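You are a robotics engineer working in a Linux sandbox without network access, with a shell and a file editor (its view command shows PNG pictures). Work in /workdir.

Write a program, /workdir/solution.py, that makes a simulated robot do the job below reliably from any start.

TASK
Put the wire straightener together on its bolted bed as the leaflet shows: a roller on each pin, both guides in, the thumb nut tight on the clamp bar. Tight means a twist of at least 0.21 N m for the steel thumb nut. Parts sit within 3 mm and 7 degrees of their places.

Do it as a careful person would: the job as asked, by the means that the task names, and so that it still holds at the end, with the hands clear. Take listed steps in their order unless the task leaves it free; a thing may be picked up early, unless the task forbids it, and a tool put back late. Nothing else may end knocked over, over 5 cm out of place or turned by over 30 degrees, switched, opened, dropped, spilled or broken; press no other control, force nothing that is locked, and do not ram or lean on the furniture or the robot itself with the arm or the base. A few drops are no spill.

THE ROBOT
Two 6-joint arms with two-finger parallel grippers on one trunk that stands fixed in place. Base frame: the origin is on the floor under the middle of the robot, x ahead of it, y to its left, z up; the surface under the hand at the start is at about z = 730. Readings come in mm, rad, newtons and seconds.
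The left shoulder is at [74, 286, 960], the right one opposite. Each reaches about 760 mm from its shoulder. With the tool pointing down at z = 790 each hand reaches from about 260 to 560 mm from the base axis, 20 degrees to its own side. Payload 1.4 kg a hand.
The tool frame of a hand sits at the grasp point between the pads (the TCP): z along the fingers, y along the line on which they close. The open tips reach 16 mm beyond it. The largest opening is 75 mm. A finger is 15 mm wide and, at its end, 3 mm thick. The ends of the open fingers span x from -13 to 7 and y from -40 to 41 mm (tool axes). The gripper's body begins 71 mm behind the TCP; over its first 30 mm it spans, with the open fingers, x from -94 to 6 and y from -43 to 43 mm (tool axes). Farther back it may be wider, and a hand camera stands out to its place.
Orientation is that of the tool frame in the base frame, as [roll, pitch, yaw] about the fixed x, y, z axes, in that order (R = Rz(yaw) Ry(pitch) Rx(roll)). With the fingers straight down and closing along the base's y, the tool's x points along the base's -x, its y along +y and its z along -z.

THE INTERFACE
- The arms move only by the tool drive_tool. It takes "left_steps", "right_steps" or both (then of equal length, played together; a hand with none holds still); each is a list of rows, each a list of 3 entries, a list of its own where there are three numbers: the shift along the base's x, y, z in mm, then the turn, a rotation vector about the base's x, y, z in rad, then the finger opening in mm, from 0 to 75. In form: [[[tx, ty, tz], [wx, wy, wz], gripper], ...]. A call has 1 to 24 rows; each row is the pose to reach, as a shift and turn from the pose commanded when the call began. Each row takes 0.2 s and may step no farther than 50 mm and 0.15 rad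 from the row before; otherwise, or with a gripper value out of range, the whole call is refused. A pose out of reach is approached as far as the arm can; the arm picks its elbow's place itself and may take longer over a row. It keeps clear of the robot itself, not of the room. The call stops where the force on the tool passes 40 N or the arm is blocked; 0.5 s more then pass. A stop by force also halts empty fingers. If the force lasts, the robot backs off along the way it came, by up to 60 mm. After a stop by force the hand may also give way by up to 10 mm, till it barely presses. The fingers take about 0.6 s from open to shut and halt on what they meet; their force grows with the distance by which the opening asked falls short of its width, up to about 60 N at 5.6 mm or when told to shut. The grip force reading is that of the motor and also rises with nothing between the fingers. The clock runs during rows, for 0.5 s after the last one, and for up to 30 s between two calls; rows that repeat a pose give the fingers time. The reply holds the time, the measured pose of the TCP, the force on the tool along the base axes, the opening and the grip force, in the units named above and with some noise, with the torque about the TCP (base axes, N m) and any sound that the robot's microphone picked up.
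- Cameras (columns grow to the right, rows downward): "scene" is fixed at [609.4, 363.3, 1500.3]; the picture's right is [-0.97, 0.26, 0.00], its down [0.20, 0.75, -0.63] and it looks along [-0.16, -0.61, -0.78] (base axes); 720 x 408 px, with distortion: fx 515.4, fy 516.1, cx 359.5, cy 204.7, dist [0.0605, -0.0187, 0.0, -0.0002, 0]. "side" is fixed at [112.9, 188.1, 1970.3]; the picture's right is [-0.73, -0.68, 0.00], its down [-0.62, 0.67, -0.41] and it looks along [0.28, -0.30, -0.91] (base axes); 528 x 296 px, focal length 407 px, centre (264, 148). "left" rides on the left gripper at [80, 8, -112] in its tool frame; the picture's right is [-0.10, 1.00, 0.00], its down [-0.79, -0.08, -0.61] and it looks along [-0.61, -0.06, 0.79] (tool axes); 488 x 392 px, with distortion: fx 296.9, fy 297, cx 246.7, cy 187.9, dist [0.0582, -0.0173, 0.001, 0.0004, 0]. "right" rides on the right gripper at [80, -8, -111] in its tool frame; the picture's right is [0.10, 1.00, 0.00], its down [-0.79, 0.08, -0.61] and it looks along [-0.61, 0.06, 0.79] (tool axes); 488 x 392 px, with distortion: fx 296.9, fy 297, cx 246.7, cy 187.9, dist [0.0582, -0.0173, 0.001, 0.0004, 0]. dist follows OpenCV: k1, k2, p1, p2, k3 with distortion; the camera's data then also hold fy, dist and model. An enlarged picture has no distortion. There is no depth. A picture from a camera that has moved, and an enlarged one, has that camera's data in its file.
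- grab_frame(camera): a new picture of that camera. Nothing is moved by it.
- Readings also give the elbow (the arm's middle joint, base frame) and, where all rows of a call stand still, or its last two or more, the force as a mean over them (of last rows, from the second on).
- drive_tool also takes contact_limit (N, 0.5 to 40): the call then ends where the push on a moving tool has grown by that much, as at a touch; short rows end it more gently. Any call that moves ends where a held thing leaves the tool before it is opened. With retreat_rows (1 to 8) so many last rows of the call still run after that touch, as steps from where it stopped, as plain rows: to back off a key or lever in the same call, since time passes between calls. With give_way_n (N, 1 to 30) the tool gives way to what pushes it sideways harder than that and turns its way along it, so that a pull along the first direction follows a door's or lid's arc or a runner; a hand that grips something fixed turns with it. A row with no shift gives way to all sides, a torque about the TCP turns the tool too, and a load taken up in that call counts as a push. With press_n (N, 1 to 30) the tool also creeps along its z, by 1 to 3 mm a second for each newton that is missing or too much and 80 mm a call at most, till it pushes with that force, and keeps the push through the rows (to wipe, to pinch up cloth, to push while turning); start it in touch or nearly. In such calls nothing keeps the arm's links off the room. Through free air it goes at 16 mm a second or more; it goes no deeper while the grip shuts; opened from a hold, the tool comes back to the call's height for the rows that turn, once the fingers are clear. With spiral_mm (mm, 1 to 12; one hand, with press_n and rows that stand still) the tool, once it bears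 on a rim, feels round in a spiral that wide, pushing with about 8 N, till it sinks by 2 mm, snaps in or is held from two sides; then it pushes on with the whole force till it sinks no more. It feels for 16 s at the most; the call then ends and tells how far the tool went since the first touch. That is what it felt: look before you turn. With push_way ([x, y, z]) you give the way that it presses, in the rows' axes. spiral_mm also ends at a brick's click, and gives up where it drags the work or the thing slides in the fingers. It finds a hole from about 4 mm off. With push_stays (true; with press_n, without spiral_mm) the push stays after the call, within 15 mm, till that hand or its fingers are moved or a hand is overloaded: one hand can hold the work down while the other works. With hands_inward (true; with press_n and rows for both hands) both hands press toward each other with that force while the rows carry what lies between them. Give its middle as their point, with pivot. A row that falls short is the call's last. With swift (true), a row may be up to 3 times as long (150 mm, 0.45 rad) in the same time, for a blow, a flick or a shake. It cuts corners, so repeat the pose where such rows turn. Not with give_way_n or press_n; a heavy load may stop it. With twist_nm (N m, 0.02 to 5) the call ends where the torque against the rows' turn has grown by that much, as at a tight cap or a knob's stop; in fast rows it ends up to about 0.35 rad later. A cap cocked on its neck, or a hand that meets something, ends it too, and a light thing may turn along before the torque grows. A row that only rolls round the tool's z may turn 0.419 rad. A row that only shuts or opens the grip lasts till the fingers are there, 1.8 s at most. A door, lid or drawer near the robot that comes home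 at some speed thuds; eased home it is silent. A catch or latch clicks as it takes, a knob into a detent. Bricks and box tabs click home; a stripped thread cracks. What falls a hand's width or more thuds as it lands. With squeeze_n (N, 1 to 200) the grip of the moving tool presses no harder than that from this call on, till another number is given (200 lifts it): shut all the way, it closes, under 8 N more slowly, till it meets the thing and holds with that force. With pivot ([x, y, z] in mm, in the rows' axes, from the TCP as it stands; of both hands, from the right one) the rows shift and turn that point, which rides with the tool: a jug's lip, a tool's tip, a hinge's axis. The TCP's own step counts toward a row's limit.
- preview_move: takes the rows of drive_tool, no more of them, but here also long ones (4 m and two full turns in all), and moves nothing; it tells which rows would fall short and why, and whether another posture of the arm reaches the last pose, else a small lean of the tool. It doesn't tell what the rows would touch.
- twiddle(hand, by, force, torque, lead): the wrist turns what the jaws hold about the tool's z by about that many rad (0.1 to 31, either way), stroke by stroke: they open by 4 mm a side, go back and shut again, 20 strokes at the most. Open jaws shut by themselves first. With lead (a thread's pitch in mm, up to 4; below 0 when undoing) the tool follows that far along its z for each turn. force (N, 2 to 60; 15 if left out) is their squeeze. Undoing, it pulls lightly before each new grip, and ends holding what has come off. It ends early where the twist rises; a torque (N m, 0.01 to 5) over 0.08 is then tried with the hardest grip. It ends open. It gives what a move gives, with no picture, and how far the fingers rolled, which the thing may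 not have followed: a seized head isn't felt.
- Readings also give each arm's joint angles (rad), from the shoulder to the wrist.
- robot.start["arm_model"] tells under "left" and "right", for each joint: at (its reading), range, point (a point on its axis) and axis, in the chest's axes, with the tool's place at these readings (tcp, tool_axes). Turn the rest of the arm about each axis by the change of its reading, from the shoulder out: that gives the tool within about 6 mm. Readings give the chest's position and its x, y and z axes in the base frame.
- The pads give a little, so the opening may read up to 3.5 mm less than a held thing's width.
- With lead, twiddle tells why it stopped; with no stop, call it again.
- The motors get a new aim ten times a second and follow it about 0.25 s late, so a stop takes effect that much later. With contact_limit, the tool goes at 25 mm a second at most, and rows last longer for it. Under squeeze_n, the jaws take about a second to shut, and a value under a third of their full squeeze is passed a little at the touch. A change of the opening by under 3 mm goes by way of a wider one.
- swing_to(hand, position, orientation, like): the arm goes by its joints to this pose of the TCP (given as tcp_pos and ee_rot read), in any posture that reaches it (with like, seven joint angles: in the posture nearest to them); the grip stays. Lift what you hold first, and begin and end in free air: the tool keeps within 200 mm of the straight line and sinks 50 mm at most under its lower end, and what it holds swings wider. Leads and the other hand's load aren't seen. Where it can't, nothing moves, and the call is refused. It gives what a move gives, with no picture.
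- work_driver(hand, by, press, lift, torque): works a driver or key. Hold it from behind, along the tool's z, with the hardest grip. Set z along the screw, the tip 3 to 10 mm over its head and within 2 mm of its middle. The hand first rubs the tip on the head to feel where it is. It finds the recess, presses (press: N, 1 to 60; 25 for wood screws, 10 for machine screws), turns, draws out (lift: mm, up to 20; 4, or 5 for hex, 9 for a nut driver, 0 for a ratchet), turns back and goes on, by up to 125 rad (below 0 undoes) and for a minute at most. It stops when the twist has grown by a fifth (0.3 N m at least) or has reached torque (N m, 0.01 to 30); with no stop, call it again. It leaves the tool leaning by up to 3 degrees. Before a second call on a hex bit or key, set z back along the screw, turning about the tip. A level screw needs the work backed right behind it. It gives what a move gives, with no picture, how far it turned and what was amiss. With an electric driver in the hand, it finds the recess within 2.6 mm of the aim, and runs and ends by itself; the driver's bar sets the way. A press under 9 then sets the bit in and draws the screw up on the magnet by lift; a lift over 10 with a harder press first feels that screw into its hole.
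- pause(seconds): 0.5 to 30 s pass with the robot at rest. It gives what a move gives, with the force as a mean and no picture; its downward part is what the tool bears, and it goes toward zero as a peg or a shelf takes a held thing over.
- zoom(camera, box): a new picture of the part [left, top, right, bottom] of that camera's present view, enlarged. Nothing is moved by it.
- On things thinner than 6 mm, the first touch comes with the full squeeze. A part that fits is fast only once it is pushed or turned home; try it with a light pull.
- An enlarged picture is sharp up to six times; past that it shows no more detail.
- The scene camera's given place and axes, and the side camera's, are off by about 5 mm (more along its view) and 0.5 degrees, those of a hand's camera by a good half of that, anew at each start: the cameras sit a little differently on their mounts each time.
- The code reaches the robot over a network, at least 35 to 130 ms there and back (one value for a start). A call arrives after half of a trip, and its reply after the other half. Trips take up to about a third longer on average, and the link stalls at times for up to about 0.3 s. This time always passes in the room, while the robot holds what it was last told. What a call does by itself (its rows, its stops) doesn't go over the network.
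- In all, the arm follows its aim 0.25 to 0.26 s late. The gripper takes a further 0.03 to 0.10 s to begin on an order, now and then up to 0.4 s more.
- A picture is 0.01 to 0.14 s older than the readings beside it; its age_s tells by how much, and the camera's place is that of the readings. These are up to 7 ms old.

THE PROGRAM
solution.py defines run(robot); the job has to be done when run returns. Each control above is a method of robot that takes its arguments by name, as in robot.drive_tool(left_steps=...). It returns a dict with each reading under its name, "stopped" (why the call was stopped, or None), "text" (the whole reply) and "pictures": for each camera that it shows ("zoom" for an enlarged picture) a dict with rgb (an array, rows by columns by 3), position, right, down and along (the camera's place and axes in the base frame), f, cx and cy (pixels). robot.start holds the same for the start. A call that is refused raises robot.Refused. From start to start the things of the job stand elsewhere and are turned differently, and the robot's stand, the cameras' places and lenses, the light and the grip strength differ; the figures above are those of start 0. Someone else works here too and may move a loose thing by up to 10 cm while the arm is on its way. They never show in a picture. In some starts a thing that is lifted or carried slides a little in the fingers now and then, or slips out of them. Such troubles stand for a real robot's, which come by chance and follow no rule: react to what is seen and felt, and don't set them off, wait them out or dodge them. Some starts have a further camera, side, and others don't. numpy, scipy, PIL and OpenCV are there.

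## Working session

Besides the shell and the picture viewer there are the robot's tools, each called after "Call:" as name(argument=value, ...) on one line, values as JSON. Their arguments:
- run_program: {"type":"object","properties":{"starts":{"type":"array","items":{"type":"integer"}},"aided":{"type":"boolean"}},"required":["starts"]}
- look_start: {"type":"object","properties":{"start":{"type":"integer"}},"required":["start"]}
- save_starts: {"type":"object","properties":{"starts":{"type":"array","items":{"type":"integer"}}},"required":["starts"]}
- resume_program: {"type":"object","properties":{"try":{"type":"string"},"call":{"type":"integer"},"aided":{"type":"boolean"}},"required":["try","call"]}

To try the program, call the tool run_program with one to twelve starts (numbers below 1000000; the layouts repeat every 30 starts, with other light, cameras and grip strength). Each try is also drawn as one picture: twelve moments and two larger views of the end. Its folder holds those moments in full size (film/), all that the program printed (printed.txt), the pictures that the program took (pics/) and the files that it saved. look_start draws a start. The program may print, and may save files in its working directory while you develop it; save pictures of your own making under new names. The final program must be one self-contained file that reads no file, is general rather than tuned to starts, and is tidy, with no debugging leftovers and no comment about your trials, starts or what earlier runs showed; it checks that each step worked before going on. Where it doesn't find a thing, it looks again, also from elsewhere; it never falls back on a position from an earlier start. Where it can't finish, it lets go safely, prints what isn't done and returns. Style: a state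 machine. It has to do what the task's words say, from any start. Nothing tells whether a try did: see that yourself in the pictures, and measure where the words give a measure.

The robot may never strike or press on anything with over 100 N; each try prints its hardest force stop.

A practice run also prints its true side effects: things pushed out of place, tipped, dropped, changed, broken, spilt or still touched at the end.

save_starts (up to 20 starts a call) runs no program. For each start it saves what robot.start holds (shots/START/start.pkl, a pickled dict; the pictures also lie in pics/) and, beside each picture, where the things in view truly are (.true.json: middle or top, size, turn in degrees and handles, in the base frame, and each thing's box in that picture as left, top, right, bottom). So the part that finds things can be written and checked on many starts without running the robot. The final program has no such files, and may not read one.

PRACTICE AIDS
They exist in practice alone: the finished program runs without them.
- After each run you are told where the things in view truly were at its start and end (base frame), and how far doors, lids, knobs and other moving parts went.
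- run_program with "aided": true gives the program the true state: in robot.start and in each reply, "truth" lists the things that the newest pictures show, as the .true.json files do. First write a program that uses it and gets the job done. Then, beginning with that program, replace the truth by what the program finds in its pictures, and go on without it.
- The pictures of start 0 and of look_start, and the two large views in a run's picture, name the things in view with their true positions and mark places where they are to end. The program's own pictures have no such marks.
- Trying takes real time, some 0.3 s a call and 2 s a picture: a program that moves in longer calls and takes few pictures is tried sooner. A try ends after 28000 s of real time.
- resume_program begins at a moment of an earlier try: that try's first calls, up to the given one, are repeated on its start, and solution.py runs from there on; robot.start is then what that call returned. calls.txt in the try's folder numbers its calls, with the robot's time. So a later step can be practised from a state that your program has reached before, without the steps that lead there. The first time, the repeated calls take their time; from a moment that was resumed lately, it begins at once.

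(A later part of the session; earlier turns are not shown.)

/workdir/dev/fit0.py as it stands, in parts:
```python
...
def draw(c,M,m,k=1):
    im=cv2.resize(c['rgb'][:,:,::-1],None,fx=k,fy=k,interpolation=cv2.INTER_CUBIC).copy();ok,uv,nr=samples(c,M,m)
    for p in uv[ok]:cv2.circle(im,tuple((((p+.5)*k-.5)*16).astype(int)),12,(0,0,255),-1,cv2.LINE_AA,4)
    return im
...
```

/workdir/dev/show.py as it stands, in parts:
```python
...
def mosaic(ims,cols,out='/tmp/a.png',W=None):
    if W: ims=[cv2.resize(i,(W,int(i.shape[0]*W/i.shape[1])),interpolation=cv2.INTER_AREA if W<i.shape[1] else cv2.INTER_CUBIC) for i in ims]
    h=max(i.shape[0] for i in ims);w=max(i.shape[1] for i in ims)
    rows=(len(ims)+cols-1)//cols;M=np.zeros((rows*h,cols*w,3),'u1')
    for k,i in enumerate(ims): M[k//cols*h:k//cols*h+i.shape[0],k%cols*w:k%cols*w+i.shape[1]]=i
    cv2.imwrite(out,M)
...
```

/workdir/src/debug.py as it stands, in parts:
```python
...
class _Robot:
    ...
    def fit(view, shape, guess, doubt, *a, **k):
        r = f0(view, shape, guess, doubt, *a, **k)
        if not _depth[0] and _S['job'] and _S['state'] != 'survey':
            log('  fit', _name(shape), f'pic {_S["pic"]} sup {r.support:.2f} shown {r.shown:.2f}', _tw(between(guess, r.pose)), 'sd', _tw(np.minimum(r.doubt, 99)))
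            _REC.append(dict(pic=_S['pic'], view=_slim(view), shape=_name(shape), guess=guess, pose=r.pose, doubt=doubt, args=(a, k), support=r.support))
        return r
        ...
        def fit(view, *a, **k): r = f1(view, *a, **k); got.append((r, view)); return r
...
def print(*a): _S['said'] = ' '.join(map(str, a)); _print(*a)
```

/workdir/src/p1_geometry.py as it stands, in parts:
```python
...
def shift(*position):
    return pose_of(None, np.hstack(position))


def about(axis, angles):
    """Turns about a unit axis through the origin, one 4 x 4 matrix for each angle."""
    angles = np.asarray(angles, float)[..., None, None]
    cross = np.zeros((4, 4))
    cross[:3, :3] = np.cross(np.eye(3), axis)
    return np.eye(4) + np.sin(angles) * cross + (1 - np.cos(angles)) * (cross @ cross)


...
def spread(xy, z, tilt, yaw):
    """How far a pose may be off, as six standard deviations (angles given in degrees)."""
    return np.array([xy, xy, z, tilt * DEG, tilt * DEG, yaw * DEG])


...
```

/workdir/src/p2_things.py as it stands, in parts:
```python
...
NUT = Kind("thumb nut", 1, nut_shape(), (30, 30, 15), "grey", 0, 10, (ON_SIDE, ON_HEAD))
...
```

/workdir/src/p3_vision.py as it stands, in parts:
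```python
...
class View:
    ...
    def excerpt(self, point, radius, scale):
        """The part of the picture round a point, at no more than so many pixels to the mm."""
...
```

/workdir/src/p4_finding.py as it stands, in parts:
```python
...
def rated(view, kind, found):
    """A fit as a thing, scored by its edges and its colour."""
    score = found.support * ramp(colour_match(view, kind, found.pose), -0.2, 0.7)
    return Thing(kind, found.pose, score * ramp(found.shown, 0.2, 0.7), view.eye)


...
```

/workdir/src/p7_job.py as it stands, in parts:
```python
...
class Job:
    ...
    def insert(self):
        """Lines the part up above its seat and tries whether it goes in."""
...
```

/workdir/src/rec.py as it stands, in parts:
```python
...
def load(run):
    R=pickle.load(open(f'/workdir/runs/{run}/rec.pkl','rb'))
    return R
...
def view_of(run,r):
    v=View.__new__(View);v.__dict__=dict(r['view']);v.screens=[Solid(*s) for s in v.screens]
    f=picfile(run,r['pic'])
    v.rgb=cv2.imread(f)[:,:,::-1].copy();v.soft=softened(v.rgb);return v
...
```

```bash
cd /workdir; awk '$1>=120' runs/034_start49/log.txt | grep -v "BOTH" | cut -c1-280 | tail -75
```

```text
 126  223.0 GRASP cpu 43
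 127  225.3   glide r (-261.3 -268.5 47.5 yaw -176 lean 20.0) miss [0.0 -0.3 0.5 | -0.1 0.1 0.1] F [-1.7 -0.3  0.6] gap 22.7
 128  225.3   locate thumb nut pic 129 score 0.50 [0.4 0.9 -1.8 | 0.0 0.0 0.5] (-266.3 -267.9 8.6 yaw -175 lean 90.0)
 129  226.7   glide r (-260.9 -267.7 41.7 yaw -175 lean 20.0) miss [-1.3 -0.0 0.0 | -0.1 0.2 -0.1] F [-1.2  0.   1.7] gap 22.7
 130  228.7   glide r (-260.9 -267.6 21.2 yaw -175 lean 20.0) miss [-0.5 1.6 0.3 | 0.5 0.2 -0.1] F [-0.5  0.4  1.2] gap 22.7
 131  229.9   glide r (-260.9 -267.6 21.2 yaw -175 lean 20.0) miss [0.2 -0.0 0.1 | 0.1 -0.1 0.2] F [ 1.9  0.2 -0.8] gap 22.7
 132  231.1   fingers 0 -> 14.5 60.2 N, hand moved [-0.1 -0.1 -0.1 | -0.1 0.1 -0.1]
 133  232.9   glide r (-260.9 -267.5 97.2 yaw -175 lean 20.0) miss [3.9 0.0 -1.1 | 0.3 -1.0 -0.2] F [-0.3 -0.4 -2.3] gap 14.5
 133  232.9 CARRY cpu 43
 134  236.1   travel r (-111.2 -60.8 98.3 yaw -150 lean 10.2) miss [-1.0 0.5 -0.3 | -0.4 0.2 0.0] F [-0.2 -0.7  0.3] gap 14.5
 134  236.1 SET_DOWN cpu 43
 135  236.1   HOLD nut pic 136 sups 0.21/-7 0.21/-8 0.21/-7 0.11/-8 change [0.0 0.0 -0.0 | -0.0 -0.0 -0.0] now (-110.7 -59.3 84.6 yaw -150 lean 89.7) truth [-116.6  -61.3   89. ] yaw -150 tilt 90
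 136  238.3   glide r (-111.2 -60.8 36.8 yaw -150 lean 10.2) miss [-1.2 -1.9 0.0 | -0.1 0.1 0.2] F [-0.3 -0.3  0.6] gap 14.5
 138  241.5   fingers 27.036485674023368 -> 27.0 0.1 N, hand moved [-0.9 -0.3 -0.7 | 0.2 -0.1 -0.1]
 139  242.9   glide r (-113.2 -61.9 40.3 yaw -150 lean 10.0) miss [-0.6 -0.5 -0.6 | 0.0 -0.0 0.1] F [ 0.8  0.1 -1.7] gap 27.0
 140  244.8   glide r (-113.2 -61.9 87.1 yaw -150 lean 10.0) miss [-0.8 -0.6 -1.1 | -0.0 0.0 0.1] F [ 0.   0.5 -1.4] gap 27.0
 140  244.8 CHOOSE cpu 43
 140  244.8   PLAN thumb nut right cost 8.1 width 29 pick (-114.1 -52.8 26.1 yaw -60 lean 40.0) place (-146.4 20.9 15.8 yaw -125 lean 50.0) STOPOVER
 140  244.8 APPROACH cpu 62
 141  268.8   travel r (-126.5 -31.4 90.8 yaw -60 lean 40.0) miss [0.0 0.9 1.4 | 0.2 0.1 -0.4] F [-1.6 -3.3  0.5] gap 36.8
 142  268.8   locate thumb nut pic 143 score 0.30 [7.5 0.3 -2.6 | -0.0 0.0 -87.3] (-102.5 -59.7 12.4 yaw -57 lean 90.0)
 142  268.8   SETBACK Setback in APPROACH: the thumb nut is not where it was truth [-111.6  -61.3   15. ] yaw -150 tilt 90
 142  268.8    truth [-111.6  -61.3   15. ] yaw -150 tilt 90
 142  268.8 RECOVER cpu 62
 143  270.4   fingers 37.04933443825263 -> 36.8 0.1 N, hand moved [-0.6 -0.7 -0.0 | -0.1 0.1 -0.0]
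 144  271.6   glide r (-126.6 -30.2 102.3 yaw -60 lean 39.9) miss [-0.5 -0.9 -1.2 | -0.3 0.2 0.0] F [ 0.7  0.5 -1.8] gap 36.8
 144  271.6 SURVEY cpu 62
 146  278.6   travel r (-210.6 -279.8 265.0 yaw -180 lean 0.0) miss [-2.1 -1.4 -0.3 | -0.4 0.2 0.0] F [ 0.2 -1.   0.4] gap 74.7
 151  278.6   leads nut~ -110,-62,15 0.70; nut~ -58,112,17 0.43; missing thumb nut
 151  278.6   things rac -106,-169,13 0.68; ree -129,314,10 0.75; ree -29,314,9 0.74; pin -144,-165,33 0.73; pin -69,-174,33 0.73; pin -106,-170,33 0.73; pin -182,-160,33 0.72; pin -31,-179,33 0.71; rol -251,-318,6 0.75; rol -3,-300,7 0.75; rol -159,-338,7 0.75; rol 115,-147,7 0.
 151  278.6 CHOOSE cpu 72
 151  278.6 CONFIRM cpu 72
 152  291.9   travel r (-146.2 -62.5 101.5 yaw -179 lean 5.0) miss [1.4 2.0 -0.4 | 0.1 -0.2 0.1] F [-2.8 -2.3  1.5] gap 74.7
 154  296.4   travel r (-121.9 -95.9 101.5 yaw -109 lean 5.0) miss [-0.1 -0.9 -2.6 | 0.0 -0.1 -0.3] F [-1.1 -1.5 -0.9] gap 74.7
 155  296.4   CONFIRMED nut~ -111,-62,16 0.71;truth [-111.6  -61.3   15. ] yaw -150 tilt 90
 155  296.4 CHOOSE cpu 73
 155  296.4   PLAN thumb nut right cost 22.2 width 15 pick (-111.3 -62.2 29.2 yaw -150 lean 10.0) place (-230.0 -29.9 28.0 yaw -90 lean 10.0) STOPOVER
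 155  296.4 APPROACH cpu 95
 156  322.4   travel r (-120.1 -67.3 87.0 yaw -150 lean 10.0) miss [-1.1 0.5 1.8 | 0.2 0.3 0.3] F [-0.9 -1.   1.6] gap 22.6
 157  322.4   locate thumb nut pic 158 score 0.65 [2.3 -4.4 0.8 | 0.1 0.0 0.7] (-109.1 -66.7 17.0 yaw -149 lean 89.9)
 157  322.4    truth [-111.6  -61.3   15. ] yaw -150 tilt 90
 157  322.4 CHOOSE cpu 95
 157  322.4   PLAN thumb nut right cost 11.0 width 29 pick (-113.4 -59.6 27.3 yaw -59 lean 40.0) place (-172.9 79.3 15.8 yaw -105 lean 49.9) STOPOVER
 157  322.4 APPROACH cpu 113
 158  345.9   travel r (-125.9 -38.8 90.8 yaw -59 lean 40.0) miss [-0.5 1.5 1.1 | 0.2 -0.2 0.1] F [-1.6 -2.8  0.4] gap 37.5
 159  345.9   locate thumb nut pic 160 score 0.61 [-2.1 5.9 1.6 | 0.8 0.5 0.1] (-111.2 -60.8 17.8 yaw 31 lean 89.1)
 159  345.9    truth [-111.6  -61.3   15. ] yaw -150 tilt 90
 159  345.9 CHOOSE cpu 113
 159  345.9   PLAN thumb nut left cost 24.9 width 15 pick (-109.4 -59.7 29.1 yaw -149 lean 10.0) place (-221.7 180.2 25.1 yaw -180 lean 20.0) STOPOVER
 159  345.9 APPROACH cpu 121
 161  361.7   travel r (-217.2 -331.6 265.0 yaw 165 lean 0.0) miss [-1.6 -1.4 0.6 | -0.3 0.2 -0.0] F [ 2.5 -1.   1.9] gap 74.4
 163  370.5   travel l (-118.1 -64.9 87.0 yaw -149 lean 10.0) miss [0.1 -2.2 1.0 | -0.7 -0.2 -0.0] F [-1.9  2.3  0.4] gap 22.9
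 164  370.5   locate thumb nut pic 165 score 0.56 [-3.4 -3.1 -1.8 | -0.8 1.4 177.8] (-114.6 -63.9 14.4 yaw -151 lean 89.9)
 164  370.5    truth [-111.6  -61.3   15. ] yaw -150 tilt 90
 164  370.5 GRASP cpu 121
 165  372.6   glide l (-112.8 -62.7 51.9 yaw -151 lean 10.0) miss [-0.3 1.3 -1.1 | 0.1 0.2 0.4] F [-1.3  0.1  1. ] gap 22.9
 166  372.6   locate thumb nut pic 167 score 0.55 [1.0 -0.1 -0.1 | -0.2 -0.1 -0.8] (-113.6 -64.0 14.2 yaw -152 lean 89.7)
 167  374.0   glide l (-111.8 -62.7 47.7 yaw -152 lean 10.0) miss [-0.5 1.1 -3.0 | 0.4 0.4 0.0] F [ 0.5 -1.9  0.4] gap 22.9
 168  375.2   glide l (-111.8 -62.7 47.7 yaw -152 lean 9.9) miss [0.1 0.6 -2.1 | 0.2 0.2 -0.0] F [ 0.4 -1.  -0.9] gap 22.9
 169  377.0   glide l (-111.8 -62.7 27.2 yaw -152 lean 9.8) miss [0.7 0.2 1.3 | 0.1 -0.1 0.1] F [-2.4  2.5  1.2] gap 22.9
 170  378.2   fingers 0 -> 14.7 60.4 N, hand moved [-0.3 -0.4 -0.3 | -0.1 0.2 0.0]
 171  380.0   glide l (-111.9 -62.7 98.8 yaw -152 lean 10.1) miss [-0.4 -0.4 -1.4 | 0.1 0.1 -0.3] F [ 0.5 -0.7 -2.1] gap 14.7
 171  380.0 CARRY cpu 122
 172  383.4   travel l (-220.4 180.2 95.4 yaw -180 lean 20.1) miss [1.6 0.8 0.4 | 0.3 -0.4 0.2] F [ 2.8 -2.2 -1.1] gap 14.6
 172  383.4 SET_DOWN cpu 122
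 173  383.4   HOLD nut pic 174 sups 0.66/15 0.66/12 0.66/15 0.66/15 change [-2.2 0.2 0.1 | 1.6 -0.1 -0.3] now (-226.0 181.0 83.9 yaw -179 lean 88.9) truth [-226.6  180.2   83. ] yaw 17 tilt 89
 174  385.6   glide l (-222.4 179.6 34.7 yaw -180 lean 20.2) miss [-1.0 0.1 -0.2 | -0.4 0.1 -0.1] F [-1.5  1.2 -0.1] gap 14.6
 176  388.8   fingers 27.341706407779576 -> 27.6 0.1 N, hand moved [0.1 -0.1 -1.9 | -0.1 -0.2 0.0]
 177  390.2   glide l (-220.8 178.7 40.4 yaw 180 lean 20.1) miss [1.1 -0.8 0.0 | -0.1 0.0 0.0] F [-0.3  0.  -1.9] gap 27.6
 178  392.0   glide l (-220.8 178.7 86.7 yaw 180 lean 20.1) miss [-0.0 0.2 0.5 | 0.0 -0.0 -0.1] F [ 0.6 -0.1 -0.3] gap 27.6
 178  392.0 FINISH cpu 122
 179  393.0   fingers 27.341706407779576 -> 27.6 0.1 N, hand moved [-0.1 -0.1 0.1 | 0.0 0.1 -0.0]
 180  394.2   glide l (-220.9 178.8 97.3 yaw 180 lean 20.2) miss [-0.4 -0.0 0.6 | -0.0 0.0 0.0] F [ 0.5  0.1 -2. ] gap 27.6
 181  399.4   travel l (-414.1 519.4 265.0 yaw -90 lean 0.0) miss [0.9 -0.7 0.9 | -0.2 -0.0 -0.2] F [ 1.6  1.  -0.8] gap 75.1
 181  399.4 END cpu 122
```

```bash
cd /workdir; awk '$1>=72 && $1<=126' runs/034_start49/log.txt | grep -v "BOTH\|camera\|glide" | cut -c1-250; grep -n "BOTH" runs/034_start49/log.txt | cut -c1-120 | head -20
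```

```text
  73  129.3   SEAT block pic 74 sup 0.69 shown 0.71 [-0.4 0.2 0.3 | -0.0 -0.3 0.2] ev 51 True truth [ 0.1  1.2 18. ] yaw -90 tilt 0
  73  129.3 CHOOSE cpu 21
  73  129.3   PLAN clamp bar left cost 2.9 width 22 pick (-168.5 31.3 20.5 yaw 39 lean 30.0) place (34.5 0.0 48.7 yaw -180 lean 30.0) seat
  73  129.3 APPROACH cpu 22
  74  134.6   travel l (-138.6 55.7 87.3 yaw 39 lean 30.0) miss [0.5 0.5 2.2 | 0.0 -0.4 -0.0] F [1.1 0.5 0.6] gap 29.5
  75  134.6   locate clamp bar pic 76 score 0.82 [-3.5 1.3 1.2 | -0.0 0.1 0.1] (-174.7 30.3 7.0 yaw 129 lean 0.1)
  75  134.6    truth [-173.    29.4    6. ] yaw -50 tilt 0
  75  134.6 GRASP cpu 22
  77  137.1   locate clamp bar pic 78 score 0.77 [1.3 -1.5 -1.3 | -0.0 0.1 0.0] (-173.4 28.8 5.8 yaw 129 lean 0.1)
  82  143.6   fingers 0 -> 20.9 59.5 N, hand moved [-0.0 0.0 -0.3 | 0.0 -0.0 -0.0]
  83  145.4 CARRY cpu 22
  85  153.3   travel l (34.6 0.0 90.8 yaw -180 lean 30.1) miss [-1.5 0.4 -0.1 | -0.1 0.5 -0.2] F [-2.7  3.  -0.5] gap 20.9
  86  153.3 INSERT cpu 22
  87  153.3   HOLD bar pic 88 sups 0.76/27 0.76/27 0.44/2 0.48/3 change [-0.1 0.2 -0.5 | 0.0 0.1 0.1] now (34.7 1.4 75.3 yaw -91 lean 0.5) truth [34.1  2.3 75. ] yaw 90 tilt 0
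  93  160.0   DEPTH bar try 0 aim [0. 0.] seen 6.5 [-0.8  0.1] kin 6.9 truth [36.1  1.3 51. ] yaw 90 tilt 0
  93  160.0 LOWER_BAR cpu 22
  95  162.8   DEPTH bar try 0 aim [0. 0.] seen 25.3 [-1.2  0.5] kin 25.8 truth [35.1  1.3 32. ] yaw 90 tilt 0
  96  164.4 RELEASE cpu 22
  97  165.6   fingers 27.702504255174304 -> 27.8 0.1 N, hand moved [-0.0 0.0 0.0 | 0.0 -0.0 -0.0]
  99  168.4 CHECK cpu 23
 101  168.4   SEAT bar pic 102 sup 0.75 shown 0.93 [0.4 -0.1 0.3 | -0.0 0.2 0.2] ev 31 True truth [37.2  0.3 32. ] yaw 90 tilt 0
 101  168.4 CHOOSE cpu 23
 101  168.4   PLAN thumb nut right cost 7.1 width 29 pick (-276.5 -245.5 20.9 yaw 170 lean 25.0) place (-141.1 6.2 21.4 yaw -80 lean 25.1) STOPOVER
 101  168.4 APPROACH cpu 28
 103  183.1   travel l (-414.1 519.4 265.0 yaw -90 lean 0.0) miss [-1.2 -1.1 0.4 | 0.1 0.5 0.3] F [0.4 1.  0. ] gap 74.7
 104  185.9   travel r (-261.5 -248.1 86.4 yaw 170 lean 25.0) miss [-0.9 -0.6 0.1 | -0.2 -0.1 0.3] F [-0.2 -1.2  1.2] gap 36.8
 105  185.9   locate thumb nut pic 106 score 0.59 [-6.6 -0.3 -1.2 | 0.0 -0.0 1.0] (-289.3 -244.7 5.8 yaw 1 lean 0.1)
 105  185.9    truth [-283.8 -244.1    7. ] yaw 109 tilt 0
 105  185.9 GRASP cpu 28
 111  193.4   fingers 0 -> 28.8 60.1 N, hand moved [-0.2 0.2 0.1 | 0.1 -0.0 -0.0]
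 112  195.2 CARRY cpu 28
 112  195.2   SETBACK Setback in CARRY: the thumb nut slipped out truth [-262.7 -260.    15. ] yaw 138 tilt 74
 112  195.2 RECOVER cpu 28
 113  196.4   fingers 6.0 -> 6.0 0.0 N, hand moved [-0.6 -0.3 1.4 | 0.1 0.5 -0.2]
 114  197.6 SURVEY cpu 28
 115  200.2   travel r (-210.6 -279.8 265.0 yaw -180 lean 0.0) miss [-1.3 1.1 0.2 | 0.0 0.2 0.0] F [ 1.1  0.2 -0.3] gap 74.8
 120  200.2   leads nut~ -262,-264,15 0.71; nut~ -57,111,16 0.42; missing thumb nut
 120  200.2   things rac -106,-169,13 0.68; ree -129,314,10 0.75; ree -29,314,9 0.74; pin -144,-165,33 0.73; pin -69,-174,33 0.73; pin -106,-170,33 0.73; pin -182,-160,33 0.72; pin -31,-179,33 0.71; rol -251,-318,6 0.75; rol -3,-300,7 0.75; rol -159,
 120  200.2 CHOOSE cpu 37
 120  200.2 CONFIRM cpu 37
 121  211.7   travel r (-244.6 -261.0 101.6 yaw 151 lean 19.0) miss [-0.8 -0.5 -1.1 | 0.0 0.2 -0.2] F [-0.6  0.7  1.2] gap 74.8
 123  215.4   travel r (-245.9 -266.1 101.6 yaw -154 lean 19.0) miss [0.6 0.9 0.5 | -0.0 0.2 0.0] F [ 2.  -0.2 -0.5] gap 74.8
 124  215.4   CONFIRMED nut~ -268,-269,16 0.56;truth [-262.7 -264.    15. ] yaw -176 tilt 90
 124  215.4 CHOOSE cpu 39
 124  215.4   PLAN thumb nut right cost 25.1 width 15 pick (-262.6 -268.6 28.3 yaw -176 lean 20.0) place (-111.3 -60.8 28.6 yaw -150 lean 10.0) STOPOVER
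 124  215.4 APPROACH cpu 42
 125  223.0   travel r (-252.0 -267.9 86.5 yaw -176 lean 20.0) miss [-0.1 -0.4 -0.6 | -0.1 -0.3 -0.0] F [-1.2  0.1  0.5] gap 22.7
 126  223.0   locate thumb nut pic 127 score 0.65 [1.3 0.2 -5.4 | -0.0 0.1 -179.8] (-266.8 -268.9 10.4 yaw -176 lean 90.0)
 126  223.0    truth [-262.7 -264.    15. ] yaw -176 tilt 90
 126  223.0 GRASP cpu 43
144: 124  215.4   BOTH nut z 8 axis z 1.00 x 0 -> 0.23 (-271.4 -271.0 8.0 yaw 0 lean 0.0)
145: 124  215.4   BOTH nut z 15 axis z 0.00 x 0 -> 0.56 (-268.0 -269.0 15.8 yaw -176 lean 89.9)
146: 124  215.4   BOTH nut z 8 axis z -1.00 x 0 -> 0.24 (-268.0 -270.8 7.1 yaw 0 lean 0.0)
188: 155  296.4   BOTH nut z 8 axis z 1.00 x 0 -> 0.21 (-113.4 -71.6 7.3 yaw 0 lean 0.0)
189: 155  296.4   BOTH nut z 15 axis z 0.00 x 0 -> 0.71 (-111.4 -62.3 16.2 yaw 30 lean 90.0)
190: 155  296.4   BOTH nut z 8 axis z -1.00 x 0 -> 0.13 (-113.2 -51.4 7.2 yaw -0 lean 0.0)
```

```bash
cd /workdir; python3 src/rec.py 034_start49 125,127,129,136,143,156,158,160,165,167,174 0.72 4
```

```text
(no output)
```

View /tmp/a.png

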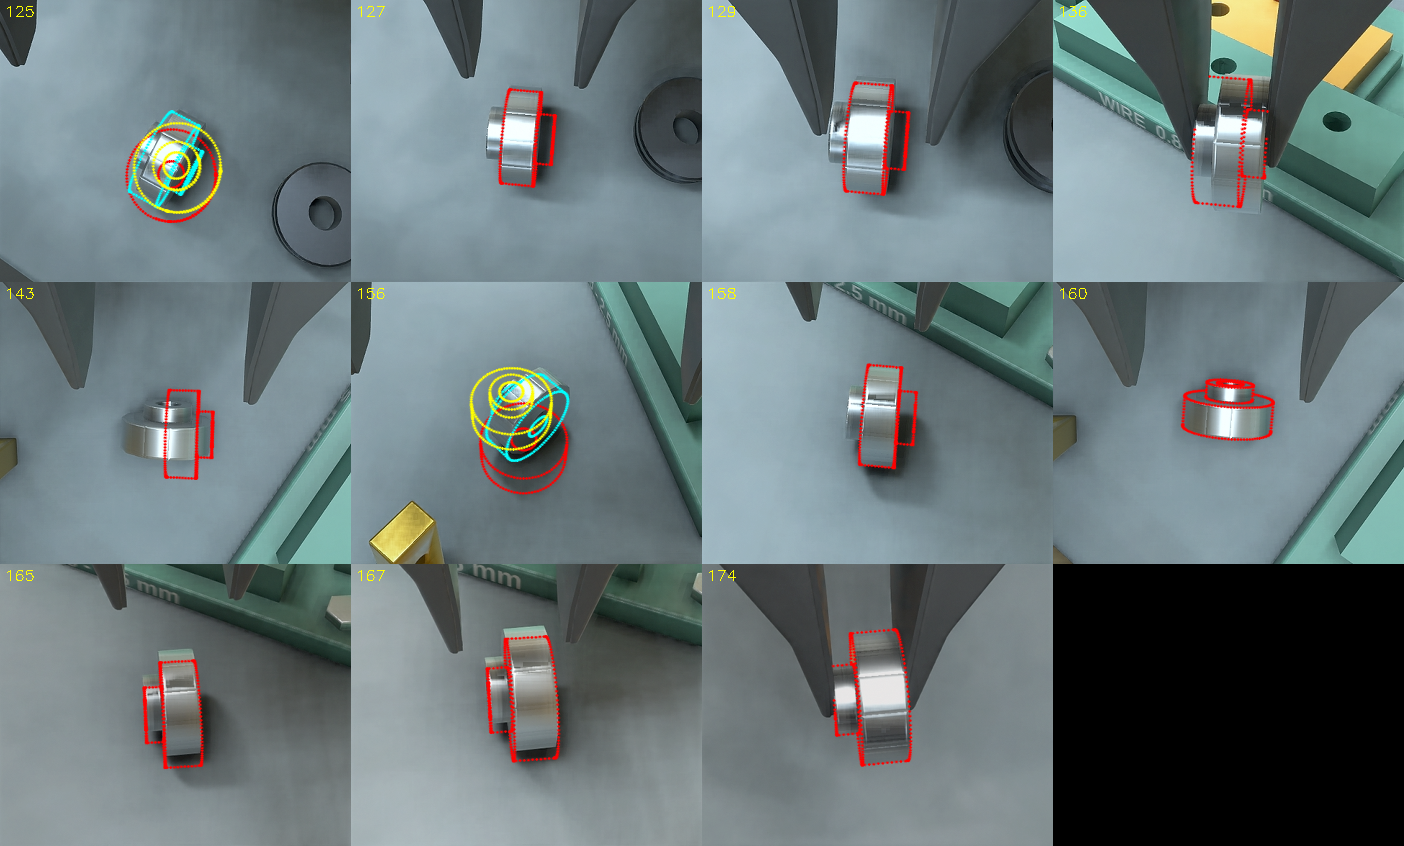

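```bash
cd /workdir; cat > /tmp/tw.py <<'E'
import sys;sys.path.insert(0,'/workdir/src')
from rec import *
TW=shift(0,0,5)@about(X,np.pi);ims=[]
for f in sorted(glob.glob('/workdir/runs/0[23]*/rec.pkl')):
    run=f.split('/')[-2]
    try:R=load(run)
    except Exception: continue
    for r in R:
        if r['shape']=='NUT' and abs(r['pose'][2,2])<.5 and r['support']>.44 and not r.get('hold'):
            try:v=view_of(run,r)
            except Exception: continue
            d=spread(5,1,.1,15);out=[]
            for P in (r['pose'],r['pose']@TW):
                F=fit(v,NUT.shape,P,d,(2,1.4,1,.7));out.append((rated(v,NUT,F).score,F.evidence,F.pose))
            print(len(ims),run,r['pic'],'other' in r,*[f'{a:.2f}/{b:.0f}' for a,b,_ in out])
            e=v.excerpt(r['pose'][:3,3],26,4);ims.append(cv2.resize(draw(e,[(NUT.shape,max(out,key=lambda o:o[0])[2])],1,text=len(ims)),(200,200)))
mosaic(ims,7)
E
python3 /tmp/tw.py
```

```text
0 026_start0 450 False 0.62/18 0.37/2
1 026_start0 452 False 0.49/8 0.38/3
2 026_start17 184 False 0.66/14 0.61/10
3 026_start17 186 False 0.65/14 0.56/8
4 026_start17 202 False 0.68/22 0.42/9
5 026_start17 204 False 0.55/10 0.36/6
6 030_start19 160 True 0.15/-2 0.04/-12
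7 031_start19 188 True 0.75/36 0.63/21
8 031_start19 188 True 0.75/35 0.63/21
9 031_start19 190 False 0.63/27 0.60/17
10 031_start19 192 False 0.65/27 0.59/17
11 031_start19 208 False 0.71/22 0.49/12
12 031_start19 210 False 0.60/15 0.45/8
13 034_start49 125 True 0.25/-5 0.28/-7
14 034_start49 127 False 0.65/13 0.58/13
15 034_start49 129 False 0.53/10 0.62/13
16 034_start49 156 True 0.71/24 0.27/-5
17 034_start49 158 False 0.65/11 0.73/15
18 034_start49 160 False 0.61/16 0.47/10
19 034_start49 165 False 0.55/12 0.46/6
20 034_start49 167 False 0.54/12 0.47/7
```

View /tmp/a.png

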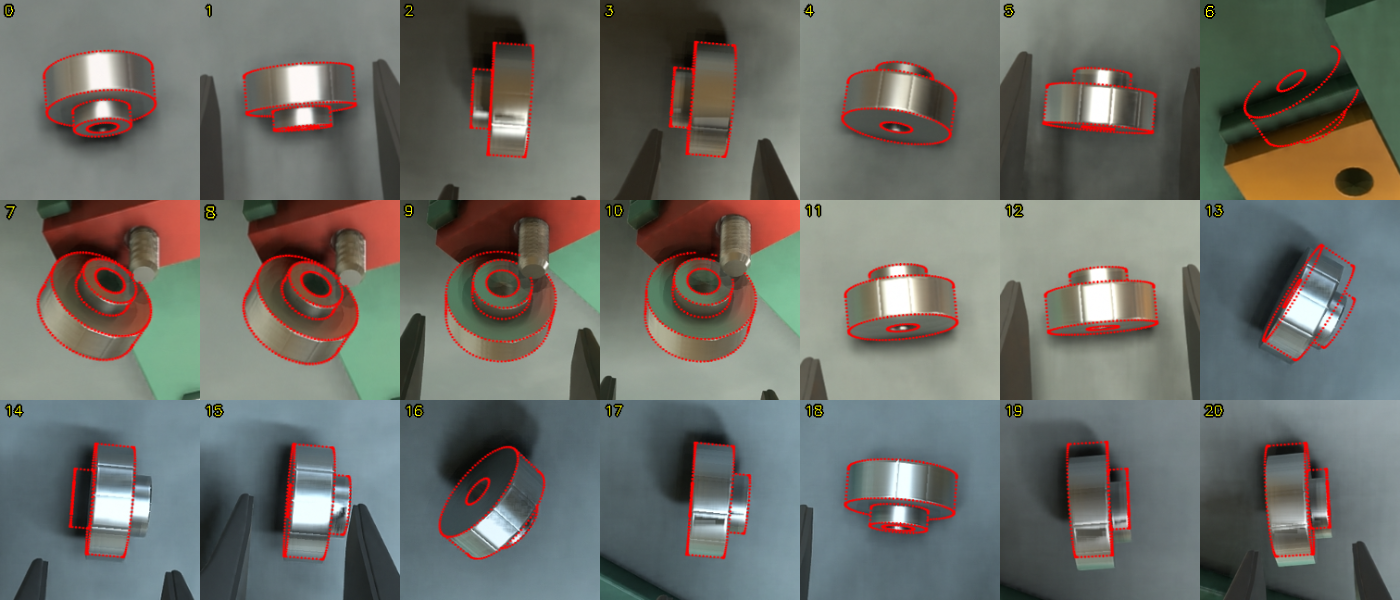

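```bash
cd /workdir && wc -l src/p*.py && cat build.sh && cat src/p1_*.py src/p2_*.py
```

```text
   203 src/p1_geometry.py
   186 src/p2_things.py
   228 src/p3_vision.py
   331 src/p4_finding.py
   294 src/p5_arm.py
   364 src/p6_planning.py
   946 src/p7_job.py
  2552 total
#!/bin/bash
cd /workdir/src; cat p[0-9]*.py "$@" > ../solution.py; cd /tmp; python3 -c "
import runpy; g=runpy.run_path('/workdir/solution.py'); 'log' in g and g['log']('ok')"; wc -l /workdir/solution.py
"""Puts the wire straightener together on its bolted bed.

All places are kept in the bed's frame: origin under the middle of the plate, x toward the
stud, y to the left, z up from the table; lengths are in mm and angles in rad. The scene camera
finds the bed and the parts. Each arm is calibrated against the bed with its own camera, which
then guides every grasp and every fit. A state machine works through the leaflet's steps.
"""
import collections
import copy
import enum
import itertools
from dataclasses import dataclass, field

import cv2
import numpy as np
from scipy.ndimage import maximum_filter
from scipy.optimize import least_squares
from scipy.spatial import ConvexHull
from scipy.spatial.transform import Rotation

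DEG = np.pi / 180
X, Y, Z = np.eye(3)
inv, norm = np.linalg.inv, np.linalg.norm


# ---------------------------------------------------------------------------- rigid motions

def pose_of(rotation=None, position=(0, 0, 0)):
    pose = np.eye(4)
    if rotation is not None:
        pose[:3, :3] = rotation
    pose[:3, 3] = position
    return pose


def shift(*position):
    return pose_of(None, np.hstack(position))


def about(axis, angles):
    """Turns about a unit axis through the origin, one 4 x 4 matrix for each angle."""
    angles = np.asarray(angles, float)[..., None, None]
    cross = np.zeros((4, 4))
    cross[:3, :3] = np.cross(np.eye(3), axis)
    return np.eye(4) + np.sin(angles) * cross + (1 - np.cos(angles)) * (cross @ cross)


def apply(pose, points):
    return np.asarray(points, float) @ pose[:3, :3].T + pose[:3, 3]


def motion(twist, pivot=(0, 0, 0)):
    """The motion that shifts the pivot by twist[:3] and turns about it by twist[3:]."""
    rotation = Rotation.from_rotvec(twist[3:]).as_matrix()
    return pose_of(rotation, pivot - rotation @ pivot + twist[:3])


def twist_of(move, pivot=(0, 0, 0)):
    return np.r_[apply(move, pivot) - pivot, Rotation.from_matrix(move[:3, :3]).as_rotvec()]


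def between(start, end):
    """Shift and rotation vector that take one pose to another."""
    return twist_of(end @ inv(start), start[:3, 3])


def yaw_of(pose):
    return np.arctan2(pose[1, 0], pose[0, 0])


def wrap(angle, period=2 * np.pi):
    return (angle + period / 2) % period - period / 2


def ramp(values, low, high):
    return np.clip((values - low) / (high - low), 0, 1)


def spread(xy, z, tilt, yaw):
    """How far a pose may be off, as six standard deviations (angles given in degrees)."""
    return np.array([xy, xy, z, tilt * DEG, tilt * DEG, yaw * DEG])


# ---------------------------------------------------------------------------- shapes

class Solid:
    """A convex body, by its corners and its face planes."""
    berth = 3                           # how wide a berth the hands would rather give it

    def __init__(self, corners, planes=None):
        self.corners = np.asarray(corners, float)
        if planes is None:
            planes = np.unique(ConvexHull(self.corners).equations.round(5), axis=0)
        self.planes = planes

    def moved(self, pose):
        return Solid(apply(pose, self.corners), self.planes @ inv(pose))

    def distance(self, points):
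        return (points @ self.planes[:, :3].T + self.planes[:, 3]).max(-1)

    def skin(self, step):
        """Points about one step apart all over the surface."""
        found = []
        for triangle in self.corners[ConvexHull(self.corners).simplices]:
            n = int(np.ceil(norm(triangle - triangle[[1, 2, 0]], axis=1).max() / step * 2))
            shares = [(i, j, n - i - j) for i in range(n + 1) for j in range(n + 1 - i)]
            found.append(np.array(shares) / n @ triangle)
        kept = list(self.corners)
        for point in np.vstack(found):
            if norm(np.array(kept) - point, axis=1).min() > step * 0.85:
                kept.append(point)
        return np.array(kept)


def cuboid(xs, ys, zs):
    return Solid(list(itertools.product(xs, ys, zs)))


def polygon(radius, sides, x=0, y=0):
    angles = (np.arange(sides) + 0.5) * 2 * np.pi / sides
    return np.c_[x + radius * np.cos(angles), y + radius * np.sin(angles)]


def prism(outline, zs):
    return Solid([(x, y, z) for x, y in outline for z in zs])


def hidden(eye, points, solids, slack=0.12):
    """Which of the points lie behind or inside one of the solids, seen from the eye."""
    if not solids or not len(points):
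        return np.zeros(len(points), bool)
    planes = np.vstack([solid.planes for solid in solids])
    starts = np.cumsum([0] + [len(solid.planes) for solid in solids[:-1]])
    here = points @ planes[:, :3].T + planes[:, 3] + slack
    change = planes[:, :3] @ eye + planes[:, 3] + slack - here
    crossing = -here / np.where(abs(change) < 1e-9, 1e-9, change)
    enter = np.maximum.reduceat(np.where(change <= -1e-9, crossing, 0), starts, axis=1)
    leave = np.minimum.reduceat(np.where(change > -1e-9, crossing, 1), starts, axis=1)
    return (leave > np.maximum(enter, 0)).any(1)


class Shape:
    """The edges and the solids of a rigid thing, in its own frame."""

    def __init__(self, step):
        self.step = step
        self.samples = np.empty((0, 6))     # point and tangent
        self.rounds = []                    # cylinders, whose outline depends on the eye
        self.solids = []

    def sampled(self, start, end):
        start, way = np.array(start, float), np.subtract(end, start)
        n = max(2, round(norm(way) / self.step))
        shares = (np.arange(n)[:, None] + 0.5) / n
        return np.c_[start + shares * way, np.tile(way / norm(way), (n, 1))]

    def line(self, *corners):
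        for start, end in zip(corners, corners[1:]):
            self.samples = np.vstack([self.samples, self.sampled(start, end)])

    def loop(self, outline, z):
        self.line(*[(x, y, z) for x, y in [*outline, outline[0]]])

    def ring(self, x, y, z, radius, pose=np.eye(4), density=1.5):
        ways = polygon(1, round(density * 2 * np.pi * radius / self.step))
        points = np.c_[(x, y) + radius * ways, np.full(len(ways), z)]
        tangents = np.c_[-ways[:, 1], ways[:, 0], np.zeros(len(ways))]
        rows = np.c_[apply(pose, points), tangents @ pose[:3, :3].T]
        self.samples = np.vstack([self.samples, rows])

    def prism(self, outline, low, high):
        self.loop(outline, low)
        self.loop(outline, high)
        for x, y in outline:
            self.line((x, y, low), (x, y, high))
        self.solids.append(prism(outline, (low, high)))

    def box(self, xs, ys, zs):
        self.prism([(xs[0], ys[0]), (xs[1], ys[0]), (xs[1], ys[1]), (xs[0], ys[1])], *zs)

    def cylinder(self, x, y, low, high, radius, chamfer=0.0):
        self.rounds.append((x, y, low + chamfer, high - chamfer, radius))
        levels = [(low, radius - chamfer), (low + chamfer, radius),
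                  (high - chamfer, radius), (high, radius - chamfer)]
        for z, r in sorted(set(levels)):
            self.ring(x, y, z, r, density=1)
        self.solids.append(Solid([(*p, z) for z, r in levels for p in polygon(r, 24, x, y)]))

    def edges(self, eye):
        """The edge samples that the thing itself does not hide from the eye."""
        rows = [self.samples]
        for x, y, low, high, radius in self.rounds:
            toward = np.arctan2(eye[1] - y, eye[0] - x)
            half = np.arccos(radius / max(radius, np.hypot(eye[0] - x, eye[1] - y)))
            for angle in (toward - half, toward + half):
                foot = (x + radius * np.cos(angle), y + radius * np.sin(angle))
                rows.append(self.sampled((*foot, low), (*foot, high)))
        rows = np.vstack(rows)
        return rows[~hidden(eye, rows[:, :3], self.solids)]

    def placed(self, pose):
        return [solid.moved(pose) for solid in self.solids]


# ---------------------------------------------------------------------------- the things

TABLE_HEIGHT = 730
STAND_FRONT, STAND_TOP = 165, 860       # of the plate that the arms stand on, in the base frame
PLATE_TOP, END_GUIDE_TOP, RAIL_TOP, STUD_TOP, PIN_TOP = 10, 17.55, 26, 52, 52
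RAIL_HOLES = [(-36.5, y) for y in (0, -52, 52)]
BLOCK_HOLES = [(x, -10) for x in (-26, 26)]
SOCKETS = [(-21.5, y) for y in (-99, 99)]
STUD = (38, 0)
GUIDE_HOLE = 5                          # how far above its middle the wire passes through a guide
RACK_HOLES = [(0, y) for y in (-76, -38, 0, 38, 76)]
LEAFLET = np.array([(0, -213, 0), (0, 213, 0), (150, 213, 261), (150, -213, 261)])   # on its easel


def bed_shape():
    bed, foot = Shape(2), PLATE_TOP + 0.2
    corners = np.array([(-1, -1), (1, -1), (1, 1), (-1, 1)])
    bed.loop(corners * (64.5, 114.6), 9.45)
    bed.loop(corners * (64.9, 114.8), 0.9)
    bed.solids.append(prism(corners * (64.5, 114.6), (0.9, 9.45)))
    bed.box((-56, -20), (-78, 78), (foot, RAIL_TOP))
    bed.box((25.7, 63.7), (-15.2, 15.2), (foot, 25.4))
    for x, y in RAIL_HOLES:
        bed.ring(x, y, RAIL_TOP, 5.1, density=2)
    for side in (-1, 1):
        bed.box((55.2, 63.7), (11.7 * side, 15.3 * side), (25.4, 32.6))
        bed.box((-17.8, 24.7), (45.75 * side, 51.2 * side), (foot, END_GUIDE_TOP))
        for x in (-52, 49.9):
            bed.prism(polygon(7, 6)[:, ::-1] + (x, 100 * side), foot, 13.6)
    for x, y in SOCKETS:
        bed.prism((x, y) + corners * (11.1, 8.1), foot, 25.7)
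        bed.loop((x, y) + corners * (8.33, 5.32), 25.7)
    bed.cylinder(*STUD, 22, STUD_TOP, 3.82, 0.8)
    return bed


def slab_shape(size, holes, radius, step):
    slab = Shape(step)
    half = np.array(size) / 2
    slab.box(*np.c_[-half, half])
    for (x, y), z in itertools.product(holes, (-half[2], half[2])):
        slab.ring(x, y, z, radius, density=2)
    return slab


def guide_shape():
    guide = slab_shape((9.7, 15.7, 35.7), [], 0, 0.8)
    for x in (-4.85, 4.85):
        guide.ring(0, 0, 0, 2.2, shift(x, 0, GUIDE_HOLE) @ about(Y, np.pi / 2))
    return guide


def nut_shape():
    nut = Shape(1)
    nut.cylinder(0, 0, -2.5, 7.5, 14.65)
    nut.cylinder(0, 0, -7.5, -2.5, 7.7)
    for z in (-7.5, 7.5):
        nut.ring(0, 0, z, 4.25)
    return nut


def roller_shape():
    roller = Shape(1)
    roller.cylinder(0, 0, -7, 7, 16, 0.85)
    roller.rounds = [(0, 0, -6.15, -2.15, 16), (0, 0, 2.15, 6.15, 16)]      # parted by the groove
    for side in (-1, 1):
        roller.ring(0, 0, 2.15 * side, 16, density=1)
        roller.ring(0, 0, 7 * side, 5.25)
    return roller


def pin_shape():
    pin = Shape(0.7)
    pin.cylinder(0, 0, -21, 21, 4.95, 1.2)
    return pin


def rack_shape():
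    rack = Shape(3)
    rack.box((-24, 24), (-100, 100), (-13, -1))
    rack.box((-18, 18), (-98, 98), (-1, 13))
    return rack


def reel_shape():
    reel = Shape(2)
    reel.cylinder(0, 0, -10, 10, 25)
    return reel


@dataclass(eq=False)
class Kind:
    """A kind of thing. Its frame lies in its middle, with z up when it stands."""
    name: str
    count: int
    shape: Shape
    size: tuple
    colour: str
    turns: int = 1              # how many turns about z leave it the same; 0 for a round thing
    bite: float = 0             # how far below its top the fingertips grip it
    falls: tuple = ()           # the turns that take it from standing to its other ways to rest

    @property
    def rests(self):
        """The poses in which it can rest on the table at the origin, the standing one first."""
        return [shift(0, 0, abs(turn[2, :3]) @ self.size / 2) @ turn for turn in (np.eye(4), *self.falls)]

    @property
    def corners(self):
        return np.vstack([solid.corners for solid in self.shape.solids])


ON_SIDE, ON_HEAD = about(X, 90 * DEG), about(X, 180 * DEG)
ON_FACE = ON_SIDE @ about(Z, 90 * DEG)
BED = bed_shape()
BLOCK = Kind("slide block", 1, slab_shape((90, 44, 16), BLOCK_HOLES, 5.3, 1.5),
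             (90, 44, 16), "yellow", 1, 5.5, (ON_SIDE, inv(ON_SIDE)))
BAR = Kind("clamp bar", 1, slab_shape((21.7, 49.7, 11.7), [(0, 0)], 4.6, 1),
           (22, 50, 12), "red", 2, 8.5, (ON_FACE,))
NUT = Kind("thumb nut", 1, nut_shape(), (30, 30, 15), "grey", 0, 10, (ON_SIDE, ON_HEAD))
PIN = Kind("pin", 5, pin_shape(), (10, 10, 42), "grey", 0, 14, (ON_SIDE,))
ROLLER = Kind("roller", 5, roller_shape(), (32, 32, 14), "black", 0, 10.5, (ON_SIDE,))
GUIDE = Kind("guide", 2, guide_shape(), (10, 16, 36), "yellow", 2, 14, (ON_SIDE, ON_FACE))
RACK = Kind("pin rack", 1, rack_shape(), (48, 200, 26), "yellow", 2)
REEL = Kind("reel", 2, reel_shape(), (50, 50, 20), "bright", 0)
PARTS = [BLOCK, BAR, NUT, ROLLER, GUIDE, PIN]


@dataclass(eq=False)
class Thing:
    kind: Kind
    pose: np.ndarray
    score: float = 1.0
    seen_from: np.ndarray = None
    top_unknown: bool = False   # a fallen guide's ends look alike but for its hole

    @property
    def at(self):
        return self.pose[:3, 3]

    @property
    def corners(self):
        return apply(self.pose, self.kind.corners)

    def solids(self):
        return self.kind.shape.placed(self.pose)


# The hand, in its tool frame. A finger is given by levels along z: its back edge (x), and how
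# far its inner and its outer face lie from the plane in which the two fingers meet.
FINGER_FRONT = 6.9
FINGER_LEVELS = [(17.2, -4.4, 0, 1.63), (-12.45, -27.6, 0.24, 7.1), (-30, -44.8, 1.85, 14.4),
                 (-50, -92, 3, 24.5), (-71, -94, 3, 24.5)]
FINGER = [Solid([(x, y, z) for z, back, *ys in pair for x in (FINGER_FRONT, back) for y in ys])
          for pair in zip(FINGER_LEVELS, FINGER_LEVELS[1:])]
HAND_BODY = [cuboid((-94, 12), (-50, 50), (-90, -68)),
             prism(polygon(32, 8, -44, 0), (-200, -90))]
CAMERA_BODY = [cuboid((-14, 86), (-13, 13), (-128, -114)),
               cuboid((-12, 12), (-20, 20), (-22, 2)).moved(shift(80, 0, -112) @ about(Y, -0.66))]


def hand_distance(points, opening):
    """How far points in the tool frame lie from the fingers and from the hand's body."""
    mirrored = np.stack([points[..., 0], abs(points[..., 1]) - opening / 2, points[..., 2]], -1)
    return np.min([solid.distance(mirrored) for solid in FINGER] + [HAND_BODY[0].distance(points)], 0)


def hand_solids(opening):
    fingers = [Solid(solid.corners * (1, side, 1) + (0, side * opening / 2, 0))
               for solid in FINGER for side in (-1, 1)]
    return fingers + HAND_BODY


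def finger_outline(opening):
    """The edges of the fingers that stand out against what lies beyond them."""
    outline = Shape(1)
    for side in (-1, 1):
        half = side * opening / 2
        front = [(FINGER_FRONT, half + side * outer, z) for z, _, _, outer in FINGER_LEVELS[:3]]
        back = [(x, half + side * inner, z) for z, x, inner, _ in FINGER_LEVELS[:3]]
        outline.line(*front)
        outline.line(*back)
        outline.line(front[0], back[0])
    return outline
```

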